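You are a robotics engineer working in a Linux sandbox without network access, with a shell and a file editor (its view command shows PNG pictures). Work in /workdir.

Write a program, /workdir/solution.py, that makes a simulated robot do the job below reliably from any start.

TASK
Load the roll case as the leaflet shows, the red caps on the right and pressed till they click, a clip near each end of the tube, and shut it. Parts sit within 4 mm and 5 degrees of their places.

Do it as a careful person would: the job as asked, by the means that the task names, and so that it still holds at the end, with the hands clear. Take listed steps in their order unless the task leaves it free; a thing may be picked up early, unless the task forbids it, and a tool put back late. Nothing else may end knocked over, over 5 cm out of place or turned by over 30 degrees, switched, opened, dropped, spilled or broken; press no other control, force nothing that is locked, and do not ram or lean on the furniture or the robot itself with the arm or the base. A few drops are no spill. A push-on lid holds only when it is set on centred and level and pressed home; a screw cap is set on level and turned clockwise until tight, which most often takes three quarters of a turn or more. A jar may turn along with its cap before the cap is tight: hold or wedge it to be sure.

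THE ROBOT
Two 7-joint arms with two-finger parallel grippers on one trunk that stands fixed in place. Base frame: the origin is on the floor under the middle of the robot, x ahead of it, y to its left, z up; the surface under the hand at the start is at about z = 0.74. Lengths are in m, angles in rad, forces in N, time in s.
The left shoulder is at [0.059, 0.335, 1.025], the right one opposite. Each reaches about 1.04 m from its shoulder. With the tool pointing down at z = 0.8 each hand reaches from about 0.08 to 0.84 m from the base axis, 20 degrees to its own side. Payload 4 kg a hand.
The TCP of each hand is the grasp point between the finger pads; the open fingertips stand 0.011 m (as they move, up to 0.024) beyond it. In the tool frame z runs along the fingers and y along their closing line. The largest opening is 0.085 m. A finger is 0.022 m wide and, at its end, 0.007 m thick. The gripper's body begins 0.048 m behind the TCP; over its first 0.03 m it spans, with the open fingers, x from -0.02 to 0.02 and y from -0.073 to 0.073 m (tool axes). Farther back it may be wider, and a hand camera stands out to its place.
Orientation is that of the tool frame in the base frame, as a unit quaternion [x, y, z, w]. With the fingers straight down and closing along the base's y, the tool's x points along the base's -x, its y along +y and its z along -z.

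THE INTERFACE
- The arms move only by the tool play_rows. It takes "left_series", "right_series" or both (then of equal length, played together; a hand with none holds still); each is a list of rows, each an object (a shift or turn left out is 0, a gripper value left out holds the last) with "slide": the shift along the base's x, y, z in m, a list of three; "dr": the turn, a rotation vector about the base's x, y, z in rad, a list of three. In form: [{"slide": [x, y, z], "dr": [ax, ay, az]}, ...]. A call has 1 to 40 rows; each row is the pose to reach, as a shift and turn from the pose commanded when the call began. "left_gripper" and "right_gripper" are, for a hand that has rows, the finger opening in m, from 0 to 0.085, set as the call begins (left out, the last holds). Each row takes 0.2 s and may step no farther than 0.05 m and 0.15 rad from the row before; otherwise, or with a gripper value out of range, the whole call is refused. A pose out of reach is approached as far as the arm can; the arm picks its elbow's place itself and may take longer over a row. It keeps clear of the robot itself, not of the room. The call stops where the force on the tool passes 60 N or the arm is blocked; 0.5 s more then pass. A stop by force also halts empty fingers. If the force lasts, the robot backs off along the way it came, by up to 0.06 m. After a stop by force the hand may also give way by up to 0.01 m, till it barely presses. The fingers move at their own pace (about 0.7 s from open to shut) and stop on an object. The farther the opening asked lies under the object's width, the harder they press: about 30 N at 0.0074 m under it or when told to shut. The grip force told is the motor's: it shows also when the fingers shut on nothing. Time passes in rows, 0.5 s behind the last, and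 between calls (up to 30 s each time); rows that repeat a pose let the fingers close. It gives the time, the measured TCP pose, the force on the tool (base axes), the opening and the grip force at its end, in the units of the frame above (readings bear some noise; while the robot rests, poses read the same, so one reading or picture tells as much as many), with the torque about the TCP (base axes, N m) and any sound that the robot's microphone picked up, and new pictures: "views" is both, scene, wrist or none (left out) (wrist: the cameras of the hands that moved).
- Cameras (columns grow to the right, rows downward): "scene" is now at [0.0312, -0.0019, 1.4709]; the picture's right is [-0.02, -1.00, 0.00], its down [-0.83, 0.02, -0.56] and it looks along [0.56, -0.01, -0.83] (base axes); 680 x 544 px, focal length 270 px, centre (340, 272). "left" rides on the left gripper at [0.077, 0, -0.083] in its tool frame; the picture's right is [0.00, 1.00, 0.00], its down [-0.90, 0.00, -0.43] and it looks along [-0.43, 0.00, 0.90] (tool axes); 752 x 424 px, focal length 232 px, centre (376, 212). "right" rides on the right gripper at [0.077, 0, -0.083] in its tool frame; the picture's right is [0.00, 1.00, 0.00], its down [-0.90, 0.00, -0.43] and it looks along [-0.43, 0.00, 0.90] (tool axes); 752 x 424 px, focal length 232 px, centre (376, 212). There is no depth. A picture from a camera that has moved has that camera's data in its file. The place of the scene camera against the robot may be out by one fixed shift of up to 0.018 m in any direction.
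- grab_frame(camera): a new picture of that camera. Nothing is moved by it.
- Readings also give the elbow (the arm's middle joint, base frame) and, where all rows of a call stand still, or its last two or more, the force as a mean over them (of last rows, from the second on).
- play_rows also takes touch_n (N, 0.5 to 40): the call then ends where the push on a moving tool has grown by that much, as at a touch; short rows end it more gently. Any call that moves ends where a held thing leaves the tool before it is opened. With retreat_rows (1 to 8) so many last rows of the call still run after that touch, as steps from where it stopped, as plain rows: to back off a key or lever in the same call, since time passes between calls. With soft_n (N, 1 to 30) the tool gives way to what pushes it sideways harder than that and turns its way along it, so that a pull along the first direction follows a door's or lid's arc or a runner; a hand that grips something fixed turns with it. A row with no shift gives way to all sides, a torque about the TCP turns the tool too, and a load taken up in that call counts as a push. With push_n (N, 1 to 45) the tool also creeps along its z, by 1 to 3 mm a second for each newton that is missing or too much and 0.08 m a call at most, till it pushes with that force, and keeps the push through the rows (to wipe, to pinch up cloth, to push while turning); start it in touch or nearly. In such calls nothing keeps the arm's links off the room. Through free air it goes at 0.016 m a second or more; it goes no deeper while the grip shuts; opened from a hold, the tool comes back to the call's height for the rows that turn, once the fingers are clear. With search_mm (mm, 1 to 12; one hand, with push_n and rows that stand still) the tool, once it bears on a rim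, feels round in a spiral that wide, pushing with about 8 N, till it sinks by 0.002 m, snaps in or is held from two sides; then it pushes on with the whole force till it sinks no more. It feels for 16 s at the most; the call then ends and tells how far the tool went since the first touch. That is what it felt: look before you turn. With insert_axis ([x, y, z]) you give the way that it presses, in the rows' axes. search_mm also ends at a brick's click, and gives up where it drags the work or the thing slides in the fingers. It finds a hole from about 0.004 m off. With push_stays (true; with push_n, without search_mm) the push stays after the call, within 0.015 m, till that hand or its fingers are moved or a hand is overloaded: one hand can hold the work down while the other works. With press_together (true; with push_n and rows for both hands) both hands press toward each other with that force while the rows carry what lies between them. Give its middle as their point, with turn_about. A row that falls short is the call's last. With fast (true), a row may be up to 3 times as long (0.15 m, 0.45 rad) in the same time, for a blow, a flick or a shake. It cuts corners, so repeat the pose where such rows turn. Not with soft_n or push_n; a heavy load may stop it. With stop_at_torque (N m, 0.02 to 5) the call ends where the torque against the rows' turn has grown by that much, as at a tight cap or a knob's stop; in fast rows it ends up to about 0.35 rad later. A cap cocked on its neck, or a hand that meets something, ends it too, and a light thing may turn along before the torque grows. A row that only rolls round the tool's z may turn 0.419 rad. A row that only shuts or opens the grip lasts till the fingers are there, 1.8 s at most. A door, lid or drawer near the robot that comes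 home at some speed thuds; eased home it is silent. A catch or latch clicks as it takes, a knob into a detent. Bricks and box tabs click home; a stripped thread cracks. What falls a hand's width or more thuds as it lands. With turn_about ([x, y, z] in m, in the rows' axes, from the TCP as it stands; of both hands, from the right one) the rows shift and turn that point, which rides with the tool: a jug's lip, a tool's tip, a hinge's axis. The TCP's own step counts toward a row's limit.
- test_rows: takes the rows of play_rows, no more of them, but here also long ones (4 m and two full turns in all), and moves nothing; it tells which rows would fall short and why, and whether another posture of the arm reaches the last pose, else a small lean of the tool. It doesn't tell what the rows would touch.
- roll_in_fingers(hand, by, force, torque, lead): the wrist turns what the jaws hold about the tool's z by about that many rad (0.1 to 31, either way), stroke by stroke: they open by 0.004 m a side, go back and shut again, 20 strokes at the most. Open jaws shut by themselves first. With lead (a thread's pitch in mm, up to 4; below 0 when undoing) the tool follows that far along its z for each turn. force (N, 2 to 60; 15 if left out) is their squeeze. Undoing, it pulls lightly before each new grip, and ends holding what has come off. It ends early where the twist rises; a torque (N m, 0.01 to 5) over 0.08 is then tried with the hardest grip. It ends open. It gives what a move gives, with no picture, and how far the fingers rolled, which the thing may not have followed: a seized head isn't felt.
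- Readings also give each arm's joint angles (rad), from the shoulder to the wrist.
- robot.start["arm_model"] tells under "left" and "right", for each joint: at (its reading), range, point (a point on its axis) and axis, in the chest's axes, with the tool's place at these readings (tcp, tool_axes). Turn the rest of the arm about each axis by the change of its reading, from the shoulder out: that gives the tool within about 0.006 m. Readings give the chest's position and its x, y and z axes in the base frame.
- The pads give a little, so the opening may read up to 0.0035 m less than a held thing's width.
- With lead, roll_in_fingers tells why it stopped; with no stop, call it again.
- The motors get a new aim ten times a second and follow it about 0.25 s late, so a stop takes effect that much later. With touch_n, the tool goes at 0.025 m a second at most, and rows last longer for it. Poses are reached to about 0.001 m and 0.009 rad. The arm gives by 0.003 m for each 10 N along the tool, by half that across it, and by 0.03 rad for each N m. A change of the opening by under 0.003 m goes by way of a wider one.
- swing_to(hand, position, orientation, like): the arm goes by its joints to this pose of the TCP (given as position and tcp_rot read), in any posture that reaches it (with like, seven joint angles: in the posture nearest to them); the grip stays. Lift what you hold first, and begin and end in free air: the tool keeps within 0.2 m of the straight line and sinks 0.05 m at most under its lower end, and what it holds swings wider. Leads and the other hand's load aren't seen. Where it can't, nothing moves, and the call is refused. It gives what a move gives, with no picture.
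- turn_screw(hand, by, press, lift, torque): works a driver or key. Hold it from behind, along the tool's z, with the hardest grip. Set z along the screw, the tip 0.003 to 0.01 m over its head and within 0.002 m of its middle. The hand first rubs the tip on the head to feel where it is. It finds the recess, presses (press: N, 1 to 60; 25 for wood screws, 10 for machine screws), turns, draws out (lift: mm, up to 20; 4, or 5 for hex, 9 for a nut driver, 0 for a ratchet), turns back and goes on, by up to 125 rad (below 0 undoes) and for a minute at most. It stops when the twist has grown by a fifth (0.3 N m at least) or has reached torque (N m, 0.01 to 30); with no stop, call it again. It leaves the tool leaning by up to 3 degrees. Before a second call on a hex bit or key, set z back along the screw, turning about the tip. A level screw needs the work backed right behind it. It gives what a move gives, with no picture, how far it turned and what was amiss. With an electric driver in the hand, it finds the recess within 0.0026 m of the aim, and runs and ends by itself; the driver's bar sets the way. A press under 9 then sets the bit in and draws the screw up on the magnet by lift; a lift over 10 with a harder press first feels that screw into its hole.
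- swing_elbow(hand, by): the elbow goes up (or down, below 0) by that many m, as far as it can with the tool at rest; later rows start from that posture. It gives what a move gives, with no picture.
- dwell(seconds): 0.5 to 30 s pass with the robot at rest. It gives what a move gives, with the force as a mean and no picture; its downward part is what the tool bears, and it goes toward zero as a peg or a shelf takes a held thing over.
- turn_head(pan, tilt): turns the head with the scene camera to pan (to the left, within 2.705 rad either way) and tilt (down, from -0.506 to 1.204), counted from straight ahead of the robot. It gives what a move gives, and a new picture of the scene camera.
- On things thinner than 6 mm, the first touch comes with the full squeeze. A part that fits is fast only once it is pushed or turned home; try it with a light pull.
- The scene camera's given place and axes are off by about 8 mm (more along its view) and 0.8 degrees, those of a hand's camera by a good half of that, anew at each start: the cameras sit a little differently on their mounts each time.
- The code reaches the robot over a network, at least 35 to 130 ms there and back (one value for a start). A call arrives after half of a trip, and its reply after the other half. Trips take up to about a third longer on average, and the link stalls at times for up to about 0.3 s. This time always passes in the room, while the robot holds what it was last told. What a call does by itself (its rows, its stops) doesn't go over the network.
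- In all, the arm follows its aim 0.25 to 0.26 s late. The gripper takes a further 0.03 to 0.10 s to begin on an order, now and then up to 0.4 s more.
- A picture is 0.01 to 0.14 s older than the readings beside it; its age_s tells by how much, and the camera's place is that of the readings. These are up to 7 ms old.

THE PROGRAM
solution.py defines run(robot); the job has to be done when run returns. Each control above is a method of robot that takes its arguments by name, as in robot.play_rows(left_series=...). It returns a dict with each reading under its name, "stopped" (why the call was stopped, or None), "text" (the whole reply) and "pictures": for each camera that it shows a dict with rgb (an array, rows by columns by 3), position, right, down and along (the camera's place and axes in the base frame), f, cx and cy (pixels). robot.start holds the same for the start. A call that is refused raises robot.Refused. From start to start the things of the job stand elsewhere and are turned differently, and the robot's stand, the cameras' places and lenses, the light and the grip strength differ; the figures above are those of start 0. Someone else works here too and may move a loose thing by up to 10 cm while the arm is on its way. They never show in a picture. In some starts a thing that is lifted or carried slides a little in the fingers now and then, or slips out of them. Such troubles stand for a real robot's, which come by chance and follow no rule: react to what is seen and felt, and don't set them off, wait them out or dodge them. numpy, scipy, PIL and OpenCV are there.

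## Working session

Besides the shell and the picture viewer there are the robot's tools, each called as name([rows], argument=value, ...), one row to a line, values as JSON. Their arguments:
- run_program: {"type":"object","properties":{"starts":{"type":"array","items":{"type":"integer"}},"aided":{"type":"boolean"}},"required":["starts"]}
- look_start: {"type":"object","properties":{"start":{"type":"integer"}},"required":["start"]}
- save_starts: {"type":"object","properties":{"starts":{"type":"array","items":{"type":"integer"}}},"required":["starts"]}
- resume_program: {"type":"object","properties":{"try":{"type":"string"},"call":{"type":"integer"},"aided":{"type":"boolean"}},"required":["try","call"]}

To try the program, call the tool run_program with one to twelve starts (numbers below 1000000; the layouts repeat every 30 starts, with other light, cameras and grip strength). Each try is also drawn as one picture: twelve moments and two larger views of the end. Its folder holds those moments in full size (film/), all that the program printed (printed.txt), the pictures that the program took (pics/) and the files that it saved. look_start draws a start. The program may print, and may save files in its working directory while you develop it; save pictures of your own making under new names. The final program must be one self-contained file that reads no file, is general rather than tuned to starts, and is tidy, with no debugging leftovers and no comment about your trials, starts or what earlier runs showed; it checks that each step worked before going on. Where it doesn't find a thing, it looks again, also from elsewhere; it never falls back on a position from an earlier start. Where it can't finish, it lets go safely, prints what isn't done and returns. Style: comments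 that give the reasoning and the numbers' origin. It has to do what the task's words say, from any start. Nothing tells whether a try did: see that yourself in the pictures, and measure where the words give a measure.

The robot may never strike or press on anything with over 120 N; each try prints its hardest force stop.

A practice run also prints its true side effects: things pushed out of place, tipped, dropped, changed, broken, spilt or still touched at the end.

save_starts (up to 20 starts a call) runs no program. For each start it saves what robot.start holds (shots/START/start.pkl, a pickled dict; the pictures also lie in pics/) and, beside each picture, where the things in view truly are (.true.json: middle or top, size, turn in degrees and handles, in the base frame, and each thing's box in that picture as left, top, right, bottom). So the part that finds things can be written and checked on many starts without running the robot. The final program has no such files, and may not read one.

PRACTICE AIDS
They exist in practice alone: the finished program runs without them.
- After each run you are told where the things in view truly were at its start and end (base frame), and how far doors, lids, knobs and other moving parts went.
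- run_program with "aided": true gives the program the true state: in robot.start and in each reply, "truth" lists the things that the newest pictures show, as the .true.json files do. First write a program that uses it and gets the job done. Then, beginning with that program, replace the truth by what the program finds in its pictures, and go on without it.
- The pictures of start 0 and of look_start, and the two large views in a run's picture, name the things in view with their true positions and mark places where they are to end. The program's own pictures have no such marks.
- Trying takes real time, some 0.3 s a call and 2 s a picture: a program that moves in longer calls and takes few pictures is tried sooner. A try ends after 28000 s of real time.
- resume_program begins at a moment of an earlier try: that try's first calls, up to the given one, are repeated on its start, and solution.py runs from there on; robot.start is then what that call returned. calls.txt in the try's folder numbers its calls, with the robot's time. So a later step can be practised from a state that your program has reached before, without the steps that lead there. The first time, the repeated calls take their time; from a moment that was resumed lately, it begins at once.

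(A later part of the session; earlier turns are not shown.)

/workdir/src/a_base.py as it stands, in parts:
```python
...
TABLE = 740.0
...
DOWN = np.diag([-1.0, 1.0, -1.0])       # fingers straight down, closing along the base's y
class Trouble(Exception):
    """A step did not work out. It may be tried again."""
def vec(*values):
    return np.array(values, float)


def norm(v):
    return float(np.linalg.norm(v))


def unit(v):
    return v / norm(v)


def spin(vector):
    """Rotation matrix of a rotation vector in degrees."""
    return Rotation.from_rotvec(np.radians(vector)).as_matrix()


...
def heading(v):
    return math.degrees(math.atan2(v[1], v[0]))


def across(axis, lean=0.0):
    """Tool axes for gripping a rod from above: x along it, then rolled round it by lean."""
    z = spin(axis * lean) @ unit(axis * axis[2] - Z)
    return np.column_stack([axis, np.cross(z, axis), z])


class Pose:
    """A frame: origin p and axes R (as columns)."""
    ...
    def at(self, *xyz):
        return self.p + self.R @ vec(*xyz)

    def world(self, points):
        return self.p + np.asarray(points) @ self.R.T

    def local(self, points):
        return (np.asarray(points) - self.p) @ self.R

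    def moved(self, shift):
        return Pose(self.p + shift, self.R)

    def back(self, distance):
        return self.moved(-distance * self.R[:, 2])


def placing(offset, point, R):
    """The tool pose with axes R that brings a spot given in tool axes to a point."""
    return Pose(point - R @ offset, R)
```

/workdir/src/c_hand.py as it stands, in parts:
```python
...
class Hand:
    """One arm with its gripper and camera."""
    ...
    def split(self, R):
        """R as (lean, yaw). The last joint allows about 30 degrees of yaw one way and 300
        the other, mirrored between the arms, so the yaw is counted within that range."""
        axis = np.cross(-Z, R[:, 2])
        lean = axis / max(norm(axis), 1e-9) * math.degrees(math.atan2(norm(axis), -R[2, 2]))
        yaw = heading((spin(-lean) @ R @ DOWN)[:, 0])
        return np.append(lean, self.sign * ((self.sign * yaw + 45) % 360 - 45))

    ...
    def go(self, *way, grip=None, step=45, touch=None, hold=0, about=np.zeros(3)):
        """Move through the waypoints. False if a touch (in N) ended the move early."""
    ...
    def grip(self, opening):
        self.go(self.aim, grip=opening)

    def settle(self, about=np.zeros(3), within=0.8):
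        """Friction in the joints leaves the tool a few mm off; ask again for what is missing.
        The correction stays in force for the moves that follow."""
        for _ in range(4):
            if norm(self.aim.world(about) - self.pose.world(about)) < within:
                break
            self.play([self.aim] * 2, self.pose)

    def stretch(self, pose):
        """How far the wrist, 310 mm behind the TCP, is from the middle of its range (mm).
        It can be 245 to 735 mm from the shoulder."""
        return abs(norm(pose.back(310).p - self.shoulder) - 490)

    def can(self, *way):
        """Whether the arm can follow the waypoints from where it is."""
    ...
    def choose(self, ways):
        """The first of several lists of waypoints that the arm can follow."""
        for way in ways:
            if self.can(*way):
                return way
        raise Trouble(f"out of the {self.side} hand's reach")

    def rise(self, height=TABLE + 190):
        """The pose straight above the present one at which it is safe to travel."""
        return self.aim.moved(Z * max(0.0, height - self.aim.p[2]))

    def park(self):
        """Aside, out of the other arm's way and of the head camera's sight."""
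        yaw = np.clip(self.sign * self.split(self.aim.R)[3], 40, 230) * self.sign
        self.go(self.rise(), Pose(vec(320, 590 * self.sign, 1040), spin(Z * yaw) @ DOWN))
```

```bash
cd /workdir/src; cat > b_parts.py <<'EOF'


# ---------------------------------------------------------------- the parts
# The case's frame: origin on the table under its middle, x to the hinge, y to the left.

WALL, RIM = 162.0, 68.0                 # outer face and top of the side walls, 5 mm thick
SLOT_Z, CRADLE_Z = 44.0, 36.0           # axis of a spindle in its slots, of a roll in its cradle
POCKET_X, POCKET_Z = -90.0, 51.5        # axis of the tube in its pockets
HINGE, LID, LID_OPEN = vec(112, 0, 68), 227.0, 112.0
CLIP_Y = 112.0                          # the clips' middles in the leaflet's view from above
HEAD = 14.0                             # length of a spindle's head
FINGER = 24.0                           # nearly shut fingertips stand this far beyond the TCP


class Kind:
    """A sort of part. All are cylinders."""

    def __init__(self, name, width, length):
        self.name, self.width, self.length = name, width, length


PAPER = Kind("parchment roll", 38, 300)
FOIL = Kind("aluminium foil roll", 37, 300)
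FILM = Kind("clear film roll", 37, 300)
SPINDLE = Kind("roll spindle", 12, 356)
TUBE = Kind("guide tube", 14, 310)
CAP = Kind("spindle cap", 26, 20)
CLIP = Kind("guide clip", 21.5, 30)
LANES = ((PAPER, 79.0), (FOIL, 21.0), (FILM, -37.0))    # the leaflet's order, and x of the slots


class Part:
    """A cylinder's middle and axis. The axis points to a spindle's tip and a cap's mouth."""

    def __init__(self, kind, p, axis):
        self.kind, self.p, self.axis = kind, p, axis

    def end(self, side=1):
        return self.p + self.axis * side * self.kind.length / 2

    def within(self, frame):
        return Part(self.kind, frame.local(self.p), self.axis @ frame.R)

    def out_of(self, frame):
        return Part(self.kind, frame.world(self.p), frame.R @ self.axis)

    def toward(self, direction):
        return Part(self.kind, self.p, self.axis * (1 if self.axis @ direction >= 0 else -1))


def carrying(held, p, axis, lean):
    """The tool pose that gives a part held as `held` (tool axes) the middle p and this axis."""
    in_tool = np.column_stack([held.axis, Y, np.cross(held.axis, Y)])
    return placing(held.p, p, across(axis, lean) @ in_tool.T)
EOF
cat > e_job.py <<'EOF'


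# ---------------------------------------------------------------- the job

class Job:
    def __init__(self, robot):
        reading = dict(robot.start)
        self.left, self.right = Hand(robot, "left", reading), Hand(robot, "right", reading)
        self.sight = Sight(robot, self.left, self.right)

    @property
    def case(self):
        return self.sight.case

    def in_case(self, x, y, z, axis, lean, depth):
        """Tool pose across the case's y axis, with the point `depth` beyond the TCP at x, y, z."""
        return placing(Z * depth, self.case.at(x, y, z), across(axis * self.case.R[:, 1], axis * -lean))

    def take(self, hand, pose, opening, kind):
        """Close on a part from the hover in front of it. A slight early touch is put up with."""
        hand.go(pose.back(30), grip=opening)
        hand.settle()
        if not hand.go(pose, touch=4):
            short = norm(hand.pose.p - pose.p)
            hand.go(hand.aim.back(2))
            if short > 9:
                raise Trouble(f"the fingers met something above the {kind.name}")
        hand.grip(0)
        if abs(hand.gap - kind.width) > 3.5:
            raise Trouble(f"the fingers missed the {kind.name}")

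    def pick_rod(self, hand, kind):
        """Pick a roll or the tube at its middle, a spindle next to its head. Gives it in tool axes."""
        depth = 11 if kind.width > 20 else 15
        shift = 30 - kind.length / 2 if kind is SPINDLE else 0
        hand.go(hand.rise(), grip=85)

        def grasps(part):
            for lean in (0, 12, -12, 24, -24, 32, -32, 40, -40):
                for axis in [part.axis] if kind is SPINDLE else [part.toward(-X).axis, part.toward(X).axis]:
                    pose = placing(Z * depth, part.p + part.axis * shift, across(axis, lean))
                    if hand.stretch(pose) < 215:
                        yield [pose.back(110 if shift else 170), pose]

        part = self.sight.rod(hand, kind, lambda part: hand.choose(grasps(part))[0])
        pose = hand.choose(grasps(part))[1]
        self.take(hand, pose, kind.width + (22 if kind.width > 20 else 13), kind)
        held = part.within(hand.pose).toward(X)
        hand.go(hand.aim.back(30), hand.aim.back(30).moved(Z * 90))
        return Part(kind, held.p * vec(1, 0, 1), unit(held.axis * vec(1, 0, 1)))

    def show(self, held):
        """The left hand holds a rod before the lid, for the right camera to see how it sits."""
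        axis = -self.case.R[:, 1]
        pose = carrying(held, self.case.at(10, held.kind.length / 2 - 110, 145), axis, 0)
        front = pose.moved(self.case.R @ vec(-70, self.case.local(held.out_of(self.left.aim).p)[1] - 68, 0))
        self.left.go(*([front] if held.kind is SPINDLE else []), pose, about=held.p)
        return self.sight.held_rod(self.left, self.right, held)

    def lay_roll(self, kind, x):
        hand = self.left
        held = self.show(self.pick_rod(hand, kind))
        # No finger fits between the back roll and the back wall: that roll is set on the
        # front slope of its cradle by a leaning hand, and rolls home.
        x, z, lean = (x - 10, CRADLE_Z + 6, 35) if x > 50 else (x, CRADLE_Z, 15)

        def above(height):
            return carrying(held, self.case.at(x, 0, z + height), -self.case.R[:, 1], lean)

        hand.go(above(70))
        hand.settle()
        hand.go(above(-1), touch=3)
        if norm(hand.pose.p - above(0).p) > 7:
            raise Trouble(f"the {kind.name} did not go down into its cradle")
        hand.grip(kind.width + 8)
        hand.go(hand.aim.back(70))

    def take_roll(self, kind, x):
        """The right hand grips a roll in its lane. Gives the roll in tool axes."""
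        hand = self.right
        lean = 52 if x > 50 else 25
        roll = self.sight.laid_roll(hand, kind, x)
        pose = self.in_case(x - 1, -35, CRADLE_Z, 1, lean, 16)
        hand.go(pose.back(80), grip=46)
        self.take(hand, pose, 46, kind)
        return Part(kind, vec(hand.pose.local(roll.p)[0], 0, 16), X), lean

    def thread_spindle(self, kind, x):
        left, right = self.left, self.right
        right.park()
        held = self.show(self.pick_rod(left, SPINDLE))

        def feed(depth, lean):
            # Head high at first, to clear the roll tray and the leaflet's stand.
            slope = min(6, math.degrees(7 / max(depth, 1)))
            axis = self.case.R @ spin(X * slope) @ -Y
            return carrying(held, self.case.at(x, WALL, 57) + axis * (depth - SPINDLE.length / 2), axis, lean)

        depths = (12, 30, 80, 140, 220, SPINDLE.length / 2 - held.p[0] + 158)
        depths = depths[:-1] + (held.end()[0] - 20,)
        way = left.choose([feed(-10, lean).moved(Z * 60), feed(-10, lean)] + [feed(d, lean) for d in depths]
                          for lean in ((25, 35, 15) if x > 50 else (15, 25, 0)))
        left.go(*way[:2])
        roll, lean = self.take_roll(kind, x)

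        def roll_at(z):
            return carrying(roll, self.case.at(x, 0, z), self.case.R[:, 1], -lean)

        # Lifted this far, the core's bottom leads the tip over the right slot's bottom.
        right.go(roll_at(55), step=10)
        right.settle()
        left.settle(about=held.end(), within=1.5)
        if not left.go(*way[2:], touch=8):
            raise Trouble("the spindle did not slide through the roll")
        left.grip(28)
        left.go(left.aim.back(45))

        def behind(y, z):
            return self.in_case(x, y + 11, z, -1, 25, 18)

        left.go(behind(WALL + 65, 90), behind(WALL + 65, 49), grip=8)
        if not left.go(behind(WALL + HEAD + 3, 49), touch=8):
            raise Trouble("the spindle did not pass the right wall")
        right.go(roll_at(CRADLE_Z + 1.5), step=6)
        left.go(behind(WALL + HEAD - 2, 47), touch=3)
        left.go(left.aim.moved(self.case.R @ vec(0, 10, 0)), left.rise())
        right.grip(46)
        right.go(right.aim.back(80))
        self.sight.check_lane(right, kind, x)

    def pick_fitting(self, hand, kind, lean):
        hand.go(hand.rise(), grip=85)
        part, grasps = self.sight.fitting(hand, kind, lean)
        pose = hand.choose([pose.back(90), pose] for pose in grasps)[1]
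        hand.go(pose.back(90))
        self.sight.still_there(hand, part)
        self.take(hand, pose, kind.width + 11, kind)
        held = part.within(hand.pose)
        hand.go(hand.aim.moved(Z * 90))
        return Part(kind, held.p * vec(1, 0, 1), unit(held.axis * vec(1, 0, 1)))

    def press_cap(self, x):
        left, right = self.left, self.right
        held = self.pick_fitting(right, CAP, 28)
        left.go(left.rise(), self.in_case(x, WALL + HEAD + 25, 120, -1, 25, 18), grip=8)
        left.go(self.in_case(x, WALL + HEAD + 25, 47, -1, 25, 18))
        left.go(self.in_case(x, WALL + HEAD + 9, 47, -1, 25, 18), touch=2.5)

        def cap_at(short, lean):
            return carrying(held, self.case.at(x, -WALL - 11 - short, SLOT_Z), self.case.R[:, 1], lean)

        way = right.choose([cap_at(70, lean).moved(Z * 110), cap_at(28, lean).moved(Z * 60), cap_at(24, lean), cap_at(-4, lean)]
                           for lean in (0, -15, -30, 15))
        right.go(*way[:3])
        right.settle(about=held.p)
        self.sight.held_fitting(right, held)
        right.heard = ""
        right.go(way[3], touch=14)
        for _ in range(3):
            if "snap" not in right.heard and norm(right.force) < 20:
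                right.go(right.aim.moved(self.case.R[:, 1] * 2.5), hold=1)
        if "snap" not in right.heard:
            raise Trouble("the cap did not click")
        left.go(left.aim.moved(self.case.R @ vec(0, 15, 0)))
        right.grip(36)
        right.go(right.aim.back(50))
        left.go(left.rise())

    def fit_tube(self):
        left, right = self.left, self.right
        left.park()
        tube = self.pick_rod(right, TUBE)
        axis = self.case.R[:, 1]
        station = self.case.at(-110, -130, 185)
        for side in (1, -1):
            right.go(carrying(tube, station - axis * 170, axis * side, 0))
            clip = self.pick_fitting(left, CLIP, 0)
            right.go(carrying(tube, station, axis * side, 0))
            tube = self.sight.held_rod(right, left, tube)
            part = tube.out_of(right.pose).toward(axis)

            def clip_at(y, lean):
                return carrying(clip, part.p + part.axis * y, -part.axis, lean)

            way = left.choose([clip_at(240, lean).moved(Z * 40), clip_at(175, lean), clip_at(158, lean), clip_at(CLIP_Y, lean)]
                              for lean in (0, 30, -30))
            left.go(*way[:2])
            left.settle(about=clip.p, within=0.6)
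            self.sight.held_fitting(left, clip)
            if not left.go(way[2], touch=4, step=5):
                raise Trouble("the clip did not go on")
            left.go(way[3], step=15)
            left.settle(about=clip.p)
            left.grip(34)
            left.go(left.aim.moved(part.axis * 90))
        tube = self.sight.held_rod(right, left, tube)
        left.park()

        def above(height):
            return carrying(tube, self.case.at(POCKET_X, 0, POCKET_Z + height), -self.case.R[:, 1], 0)

        right.go(above(60), above(28))
        right.settle()
        right.go(above(-1), touch=3)
        right.grip(24)
        right.go(right.aim.back(80))
        self.sight.check_tube(right)

    def shut_lid(self):
        """The lid's edge rides loosely between the fingers: the far one tips it over the top,
        the near one lets it down."""
        def edge(hand, y, angle, offset, reach=15):
            lean = 32 + 16 * (1 - angle / LID_OPEN)
            point = HINGE + Y * y + spin(Y * angle) @ (-X * LID)
            pose = self.in_case(*point, -hand.sign, lean, 22 - reach)
            return pose.moved(self.case.R @ spin(Y * -lean) @ X * offset)

        def way(hand, y):
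            arc = ((112, -12), (104, -21), (96, -21), (88, -16), (75, 0), (60, 10), (45, 16), (30, 16), (15, 16), (6, 16), (1, 16))
            return ([edge(hand, y, 112, -12, -45)] + [edge(hand, y, *spot) for spot in arc]
                    + [edge(hand, y, 0, 16, -25)])

        hand = self.right
        hand.go(hand.rise(TABLE + 340), grip=45)
        poses = hand.choose(way(hand, y) for y in (-70, 0, 70))
        hand.heard = ""
        hand.go(poses[0])
        hand.go(poses[1], touch=4)
        hand.go(*poses[2:-3], step=12)
        hand.go(*poses[-3:], step=5)
        hand.park()

    def run(self):
        self.left.park()
        self.right.park()
        self.sight.survey()
        for kind, x in LANES:
            self.lay_roll(kind, x)
            self.thread_spindle(kind, x)
        for _, x in LANES:
            self.press_cap(x)
        self.fit_tube()
        self.shut_lid()


def run(robot):
    Job(robot).run()
EOF
cat > d_aided.py <<'EOF'


import pickle
STATE = {'prev': {}, 'n': 0}
def things(reply):
    return reply.get('truth') or []
def LOG(hand, goal, reply):
    P = hand.pose
    ex = [l[:150] for l in reply['text'].split('\n') if not l.startswith(('time_s', 'left_', 'right_', 'chest', 'head pan'))]
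    near = ''
    if hand.gap > 3 and reply[hand.side + '_finger_force'] > 8:
        c = [t for t in things(reply) if 'tray' not in t['name'] and 'case' not in t['name']]
        c = [(norm((P.local(1000 * np.array(t['centre'])) - [0, 0, 15]) * [0.1, 1, 1]), k, t) for k, t in enumerate(c)]
        if c:
            t = min(c)[2]
            near = f" HOLD {t['name'][-8:]} {P.local(1000 * np.array(t['centre'])).round(1)} t{t['tilt']}"
    print(f"{hand.side[0]} {reply['time_s']:.1f} {goal.p.round(0)} e{(P.p - goal.p).round(1)} F{reply[hand.side + '_ft_force']} g{hand.gap:.1f} el{reply[hand.side + '_elbow'][2]:.2f}{near}", *ex)
def LOGTEST(hand, way, reply):
    r = reply.get(hand.side + " hand would fall short")
    if r: print('   test', hand.side, way[-1].p.round(0), r[:140])

EYE = Pose(vec(77, 0, -83), np.column_stack([Y, spin(Y * -25.5) @ -X, spin(Y * -25.5) @ Z]))

class Sight:
    def __init__(self, robot, left, right):
        self.robot, self.left, self.right = robot, left, right
        self.all = None
    def snap(self, cam, tag):
        r = self.robot.grab_frame(camera=cam)
        self.all = things(r)
        STATE['n'] += 1
        p = dict(r['pictures'][cam]); p['truth'] = self.all; p['tag'] = tag; p['cam'] = cam
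        p['tools'] = {h.side: (h.pose.p, h.pose.R, h.gap) for h in (self.left, self.right)}
        pickle.dump(p, open(f"p{STATE['n']:03d}_{cam}_{tag}.pkl", 'wb'))
        for t in self.all:
            if t['name'] == 'roll case':
                c = Pose(vec(1000 * t['centre'][0], 1000 * t['centre'][1], TABLE), spin(Z * (t['yaw'] + 90)))
                if hasattr(self, 'case') and norm(c.p - self.case.p) > 0.5: print('   CASE MOVED', c.p - self.case.p)
                self.case = c
        return self.all
    def parts(self, kind):
        out = []
        for t in self.all:
            if t['name'] == kind.name:
                a = spin(Z * (t['yaw'] + 90)) @ spin(Y * (t['tilt'] - 90)) @ X
                out.append(Part(kind, 1000 * np.array(t['centre']), a if kind.length > 100 or t['tilt'] > 45 else -Z))
        return out
    def loose(self, kind):
        c = [q for q in self.parts(kind) if q.p[2] < TABLE + 30 or q.p[2] < TABLE + 90 and abs(self.case.local(q.p)[1]) > 200]
        if not c: raise Trouble('no ' + kind.name)
        return c
    def survey(self):
        self.snap('scene', 'survey')
        print('case', self.case.p, heading(self.case.R[:, 0]))
        for hand in (self.right, self.left):
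            for x, y, z, yaw, lean in ((-20, 0, 110, 0, 0), (-40, 30, 70, 30, 10), (-10, -50, 120, 90, 0), (-50, 20, 90, 150, 0), (-20, 0, 60, 90, 20)):
                pose = Pose(self.case.at(x, y * hand.sign, z + 30), self.case.R @ spin(Y * -lean) @ spin(Z * yaw * hand.sign) @ DOWN)
                if hand.can(pose):
                    hand.go(pose)
                    self.snap(hand.side, 'cal')
            hand.park()
    def rod(self, hand, kind, hover):
        self.snap('scene', 'rod')
        part = max(self.loose(kind), key=lambda q: q.p[1])
        print('ROD', kind.name, part.p)
        for k in range(3):
            pose = hover(part)
            side = pose.moved(pose.R[:, 1] * (60 if pose.R[1, 1] * hand.sign > 0 else -60))
            hand.go(side); self.snap(hand.side, 'rodside')
            hand.go(pose); self.snap(hand.side, 'rodtop')
            self.snap('scene', 'rod2')
            new = min(self.loose(kind), key=lambda q: norm(q.p - part.p))
            if norm(new.p - part.p) < 3: return new
            print('   MOVED', kind.name, new.p - part.p)
            part = new
    def held_rod(self, holder, observer, held):
        part = held.out_of(holder.pose).toward(-Y * holder.sign)
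        target = part.end() - part.axis * 45
        ways = []
        for lean in (35, 25, 15):
            for swing in (25, 10):
                R = self.case.R @ spin(Y * -lean) @ spin(Z * (90 - swing) * observer.sign) @ DOWN
                pose = placing(EYE.p, target + self.case.R @ vec(-165, 0, 50), R)
                ways.append([observer.rise(), pose.moved(Z * 40), pose])
        observer.go(*observer.choose(ways))
        self.snap(observer.side, 'held')
        self.snap('scene', 'held')
        c = [q for q in self.parts(held.kind) if norm(q.p - part.p) < 80]
        if not c: raise Trouble('not held')
        p = holder.pose.local(c[0].p) * vec(1, 0, 1)
        axis = unit(p - Z * 15) if held.kind is SPINDLE else held.axis
        print('   INHAND', held.kind.name, held.p.round(1), p.round(1), axis.round(3))
        observer.go(observer.aim.moved(Z * 60 + Y * 150 * observer.sign))
        return Part(held.kind, p, axis)
    def laid_roll(self, hand, kind, x):
        hand.go(placing(Z * 190, self.case.at(x, 0, CRADLE_Z), across(self.case.R[:, 1], -25 if x > 50 else -10)), grip=85)
        self.snap(hand.side, 'laid')
        q = self.parts(kind)[0]
        print('   LAID', self.case.local(q.p).round(1))
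        return q
    def report(self):
        for k in (PAPER, FOIL, FILM, SPINDLE, CAP, TUBE, CLIP):
            print('   AT', k.name, [self.case.local(q.p).round(1).tolist() for q in self.parts(k) if q.p[2] > TABLE + 30])
    def check_lane(self, hand, kind, x):
        self.laid_roll(hand, kind, x)
        self.report()
    def check_tube(self, hand):
        hand.go(placing(Z * 190, self.case.at(-60, 0, CRADLE_Z), across(self.case.R[:, 1] * -1, 0)), grip=85)
        self.snap(hand.side, 'tube'); self.snap('scene', 'final')
        self.report()
    def fitting(self, hand, kind, lean):
        self.snap('scene', 'fit')
        part = max(self.loose(kind), key=lambda q: q.p[1] * hand.sign)
        print('FIT', kind.name, part.p)
        for dy in (50, -30):
            R = spin(Z * 60 * hand.sign) @ DOWN
            hand.go(Pose(part.p + vec(20, dy * hand.sign, 110), R)); self.snap(hand.side, 'fit')
        new = min(self.loose(kind), key=lambda q: norm(q.p - part.p))
        if norm(new.p - part.p) > 3: print('   MOVED', kind.name, new.p - part.p)
        part = new
        others = [q.p for k in (CAP, CLIP) for q in self.parts(k) if norm(q.p - part.p) > 5]
        out = []
        for yaw in range(-20, 290, 15):
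            if abs(part.axis[2]) < 0.5:
                R = across(part.axis if yaw > 90 else -part.axis); pose = placing(Z * 17, part.p, R)
            else:
                R = spin(Z * yaw * hand.sign) @ spin(Y * -lean) @ DOWN
                pose = placing(vec(4, 0, 19) if lean else Z * 20, part.p + Z * (2 if lean else 0), R)
            body = self.case.local(pose.world([(77, 0, -83), (100, 25, -70), (100, -25, -70), (0, 55, -30), (0, -55, -30), (0, 25, 20), (0, -25, 20)]))
            if ((abs(body[:, 0]) < 125) & (abs(body[:, 1]) < 200) & (body[:, 2] < 85)).any(): continue
            tips = pose.world([(0, 22, 15), (0, -22, 15)])
            room = min([norm((t - o)[:2]) for t in tips for o in others] + [40])
            out.append((abs(yaw - 90) / 20 - room + max(0, hand.stretch(pose) - 170), yaw, pose))
        return part, [o[2] for o in sorted(out, key=lambda o: o[:2])]
    def still_there(self, hand, part):
        self.snap(hand.side, 'hover')
        new = min(self.loose(part.kind), key=lambda q: norm(q.p - part.p))
        if norm(new.p - part.p) > 3: print('   MOVED LATE', part.kind.name, new.p - part.p); raise Trouble('moved')
    def held_fitting(self, hand, held):
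        self.snap(hand.side, 'heldfit')
        q = min(self.parts(held.kind), key=lambda q: norm(q.p - hand.pose.p))
        print('   INHAND', held.kind.name, held.p.round(1), hand.pose.local(q.p).round(1))
EOF
cat > ../build.sh <<'EOF'
#!/bin/bash
cd /workdir/src; cat a_base.py b_parts.py c_hand.py ${1:-d_aided.py} e_job.py > ../solution.py; python -m pyflakes ../solution.py 2>/dev/null; python -c "import ast;ast.parse(open('/workdir/solution.py').read())"
EOF
chmod +x ../build.sh; ../build.sh
```

```text
(no output)
```

run_program(starts=[0], aided=true)

```text
start 0: the program crashed; ended at 166 s after 126 calls; force stops 0; side effects: wd foil is still touched; picture: runs/018_start0/film.png
truly, at the start (base frame, m): roll case middle [0.582, -0.036, 0.774], turned -88.0 degrees; clear film roll middle [0.57, 0.298, 0.762], turned -78.0 degrees; aluminium foil roll middle [0.585, 0.23, 0.762], turned -78.0 degrees; parchment roll middle [0.555, 0.367, 0.763], turned -78.0 degrees; roll spindle middle [0.559, -0.266, 0.764], turned -86.0 degrees; roll spindle middle [0.563, -0.314, 0.764], turned -86.0 degrees; roll spindle middle [0.567, -0.362, 0.764], turned -86.0 degrees; guide tube middle [0.571, -0.41, 0.764], turned -86.0 degrees; guide clip middle [0.405, 0.076, 0.759], turned -90.0 degrees; guide clip middle [0.405, 0.03, 0.759], turned -90.0 degrees; spindle cap middle [0.41, -0.009, 0.754], turned -163.0 degrees; spindle cap middle [0.421, -0.081, 0.754], turned 11.0 degrees; spindle cap middle [0.344, -0.142, 0.75], turned 175.0 degrees; roll case lid middle [0.74, -0.03, 0.917], turned to 112.0 degrees (shut 0.0, open 112.0); roll tray middle [0.57, 0.298, 0.745], turned -78.0 degrees; spindle tray middle [0.565, -0.337, 0.752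], turned -86.0 degrees
truly, at the end (base frame, m): roll case middle [0.582, -0.036, 0.774], turned -88.0 degrees; clear film roll middle [0.57, 0.298, 0.763], turned -78.0 degrees; aluminium foil roll middle [0.595, 0.072, 0.885], turned -16.0 degrees; parchment roll middle [0.661, -0.033, 0.776], turned 2.0 degrees; roll spindle middle [0.66, -0.035, 0.784], turned -178.0 degrees; roll spindle middle [0.563, -0.314, 0.764], turned -86.0 degrees; roll spindle middle [0.567, -0.362, 0.764], turned -86.0 degrees; guide tube middle [0.57, -0.41, 0.764], turned -86.0 degrees; guide clip middle [0.405, 0.076, 0.759], turned -90.0 degrees; guide clip middle [0.405, 0.03, 0.759], turned -90.0 degrees; spindle cap middle [0.41, -0.009, 0.754], turned -163.0 degrees; spindle cap middle [0.421, -0.081, 0.754], turned 11.0 degrees; spindle cap middle [0.344, -0.142, 0.75], turned 175.0 degrees; roll case lid middle [0.74, -0.03, 0.917], turned to 112.0 degrees (shut 0.0, open 112.0); fittings tray middle [0.405, -0.02, 0.745], turned -90.0 degrees; roll tray middle [0.57, 0.298, 0.745], turned -78.0 degrees
truly, parts that move: roll case lid turns from 0 (shut) to 112 (open) degrees: 112 at the start, 112 to 112 on the way, 112 at the end
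.] e[1.3 1.7 1.4] F[0.9, -0.2, 0.3] g84.9 el1.37 left joints allow a turn about the tool's z of: [1.047, -6.283]
l 156.2 [585. 230. 803.] e[-0.9  0.  -0.2] F[-0.1, 0.6, 0.4] g59.2 el1.32 left joints allow a turn about the tool's z of: [1.047, -6.283]
l 157.2 [585. 230. 803.] e[0.8 0.4 0.5] F[0.4, -0.6, -0.1] g59.2 el1.32 left joints allow a turn about the tool's z of: [1.047, -6.283]
l 158.1 [585. 230. 803.] e[0.8 0.2 0.4] F[-0.6, 0.1, -0.2] g59.2 el1.32 left joints allow a turn about the tool's z of: [1.047, -6.283]
l 159.1 [585. 230. 803.] e[-0.1  0.1  0.2] F[0.4, -0.3, -0.4] g59.2 el1.32 left joints allow a turn about the tool's z of: [1.047, -6.283]
l 160.8 [585. 230. 773.] e[-0.5 -0.7  1.2] F[0.2, 0.1, 0.3] g59.2 el1.31 left joints allow a turn about the tool's z of: [1.047, -6.283]
l 162.0 [585. 230. 773.] e[-0.5 -0.4  1.5] F[-0.4, 0.9, -0.1] g36.7 el1.31 HOLD oil roll [-0.6  0.3 12.5] t90 left joints allow a turn about the tool's z of: [1.047, -6.283]
l 163.1 [585. 230. 893.] e[-1.8  0.7 -0.3] F[0.2, -0.4, -1.5] g36.7 el1.35 HOLD oil roll [ 0.1  0.3 11.7] t90 left joints allow a turn about the tool's z of: [1.047, -6.283]
l 165.5 [591.   4. 898.] e[ 3.3 69.6 -0.7] F[-3.5, 33.2, -3.5] g36.7 el1.34 HOLD oil roll [-0.2 -0.7 11.9] t84 left hand out of reach, approached as far as the arm can: row 9 (row 9: the arm would meet the other arm; short by 0.026 m and 0.157 rad) left joints allow a turn about the tool's z of: [1.047, -1.047]
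Traceback (most recent call last):
  File "solution.py", line 639, in run
    Job(robot).run()
    ~~~~~~~~~~~~~~^^
  File "solution.py", line 630, in run
    self.lay_roll(kind, x)
    ~~~~~~~~~~~~~^^^^^^^^^
  File "solution.py", line 454, in lay_roll
    held = self.show(self.pick_rod(hand, kind))
  File "solution.py", line 449, in show
    self.left.go(*([front] if held.kind is SPINDLE else []), pose, about=held.p)
    ~~~~~~~~~~~~^^^^^^^^^^^^^^^^^^^^^^^^^^^^^^^^^^^^^^^^^^^^^^^^^^^^^^^^^^^^^^^^
  File "solution.py", line 205, in go
    if not self.play(rows, self.aim, **options):
           ~~~~~~~~~^^^^^^^^^^^^^^^^^^^^^^^^^^^
  File "solution.py", line 193, in play
    raise Trouble(f"the {self.side} hand stopped short: {stop or 'out of reach'}")
<run_path>.Trouble: the left hand stopped short: out of reach
```

```bash
cd /workdir; ls; ls src dev runs; cat build.sh; cat src/a_base.py src/b_parts.py
```

```text
build.sh
dev
pics
runs
shots
solution.py
src
start0
dev:
__pycache__
a.png
b.png
ba0.py
base.py
cal0.pkl
geo.py
kin.py
leaflet.png
sheet0.png
sheet1.png
sheet2.png
sheet3.png
sheet4.png
sum.py
sum.txt
up.py
xb.py

runs:
002_start1
004_start0
005_start0
006_start0
007_start0
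008_start0
009_start0
010_start0
011_start0
012_start0
013_start0
014_start0
015_start0
016_start0
017_start0
018_start0

src:
a_base.py
b_parts.py
c_hand.py
d_aided.py
e_job.py
#!/bin/bash
cd /workdir/src; cat a_base.py b_parts.py c_hand.py ${1:-d_aided.py} e_job.py > ../solution.py; python -m pyflakes ../solution.py 2>/dev/null; python -c "import ast;ast.parse(open('/workdir/solution.py').read())"
import math

import cv2
import numpy as np
from scipy import ndimage, optimize
from scipy.spatial.transform import Rotation

# Lengths are in mm and angles in degrees, except where the robot is spoken to.
TABLE = 740.0
X, Y, Z = np.eye(3)
DOWN = np.diag([-1.0, 1.0, -1.0])       # fingers straight down, closing along the base's y


class Trouble(Exception):
    """A step did not work out. It may be tried again."""


def vec(*values):
    return np.array(values, float)


def norm(v):
    return float(np.linalg.norm(v))


def unit(v):
    return v / norm(v)


def spin(vector):
    """Rotation matrix of a rotation vector in degrees."""
    return Rotation.from_rotvec(np.radians(vector)).as_matrix()


def spin_of(matrix):
    return np.degrees(Rotation.from_matrix(matrix).as_rotvec())


def heading(v):
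    return math.degrees(math.atan2(v[1], v[0]))


def across(axis, lean=0.0):
    """Tool axes for gripping a rod from above: x along it, then rolled round it by lean."""
    z = spin(axis * lean) @ unit(axis * axis[2] - Z)
    return np.column_stack([axis, np.cross(z, axis), z])


class Pose:
    """A frame: origin p and axes R (as columns)."""

    def __init__(self, p, R):
        self.p, self.R = np.asarray(p, float), R

    def at(self, *xyz):
        return self.p + self.R @ vec(*xyz)

    def world(self, points):
        return self.p + np.asarray(points) @ self.R.T

    def local(self, points):
        return (np.asarray(points) - self.p) @ self.R

    def moved(self, shift):
        return Pose(self.p + shift, self.R)

    def back(self, distance):
        return self.moved(-distance * self.R[:, 2])


def placing(offset, point, R):
    """The tool pose with axes R that brings a spot given in tool axes to a point."""
    return Pose(point - R @ offset, R)


# ---------------------------------------------------------------- the parts
# The case's frame: origin on the table under its middle, x to the hinge, y to the left.

WALL, RIM = 162.0, 68.0                 # outer face and top of the side walls, 5 mm thick
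SLOT_Z, CRADLE_Z = 44.0, 36.0           # axis of a spindle in its slots, of a roll in its cradle
POCKET_X, POCKET_Z = -90.0, 51.5        # axis of the tube in its pockets
HINGE, LID, LID_OPEN = vec(112, 0, 68), 227.0, 112.0
CLIP_Y = 112.0                          # the clips' middles in the leaflet's view from above
HEAD = 14.0                             # length of a spindle's head
FINGER = 24.0                           # nearly shut fingertips stand this far beyond the TCP


class Kind:
    """A sort of part. All are cylinders."""

    def __init__(self, name, width, length):
        self.name, self.width, self.length = name, width, length


PAPER = Kind("parchment roll", 38, 300)
FOIL = Kind("aluminium foil roll", 37, 300)
FILM = Kind("clear film roll", 37, 300)
SPINDLE = Kind("roll spindle", 12, 356)
TUBE = Kind("guide tube", 14, 310)
CAP = Kind("spindle cap", 26, 20)
CLIP = Kind("guide clip", 21.5, 30)
LANES = ((PAPER, 79.0), (FOIL, 21.0), (FILM, -37.0))    # the leaflet's order, and x of the slots


class Part:
    """A cylinder's middle and axis. The axis points to a spindle's tip and a cap's mouth."""

    def __init__(self, kind, p, axis):
        self.kind, self.p, self.axis = kind, p, axis

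    def end(self, side=1):
        return self.p + self.axis * side * self.kind.length / 2

    def within(self, frame):
        return Part(self.kind, frame.local(self.p), self.axis @ frame.R)

    def out_of(self, frame):
        return Part(self.kind, frame.world(self.p), frame.R @ self.axis)

    def toward(self, direction):
        return Part(self.kind, self.p, self.axis * (1 if self.axis @ direction >= 0 else -1))


def carrying(held, p, axis, lean):
    """The tool pose that gives a part held as `held` (tool axes) the middle p and this axis."""
    in_tool = np.column_stack([held.axis, Y, np.cross(held.axis, Y)])
    return placing(held.p, p, across(axis, lean) @ in_tool.T)
```

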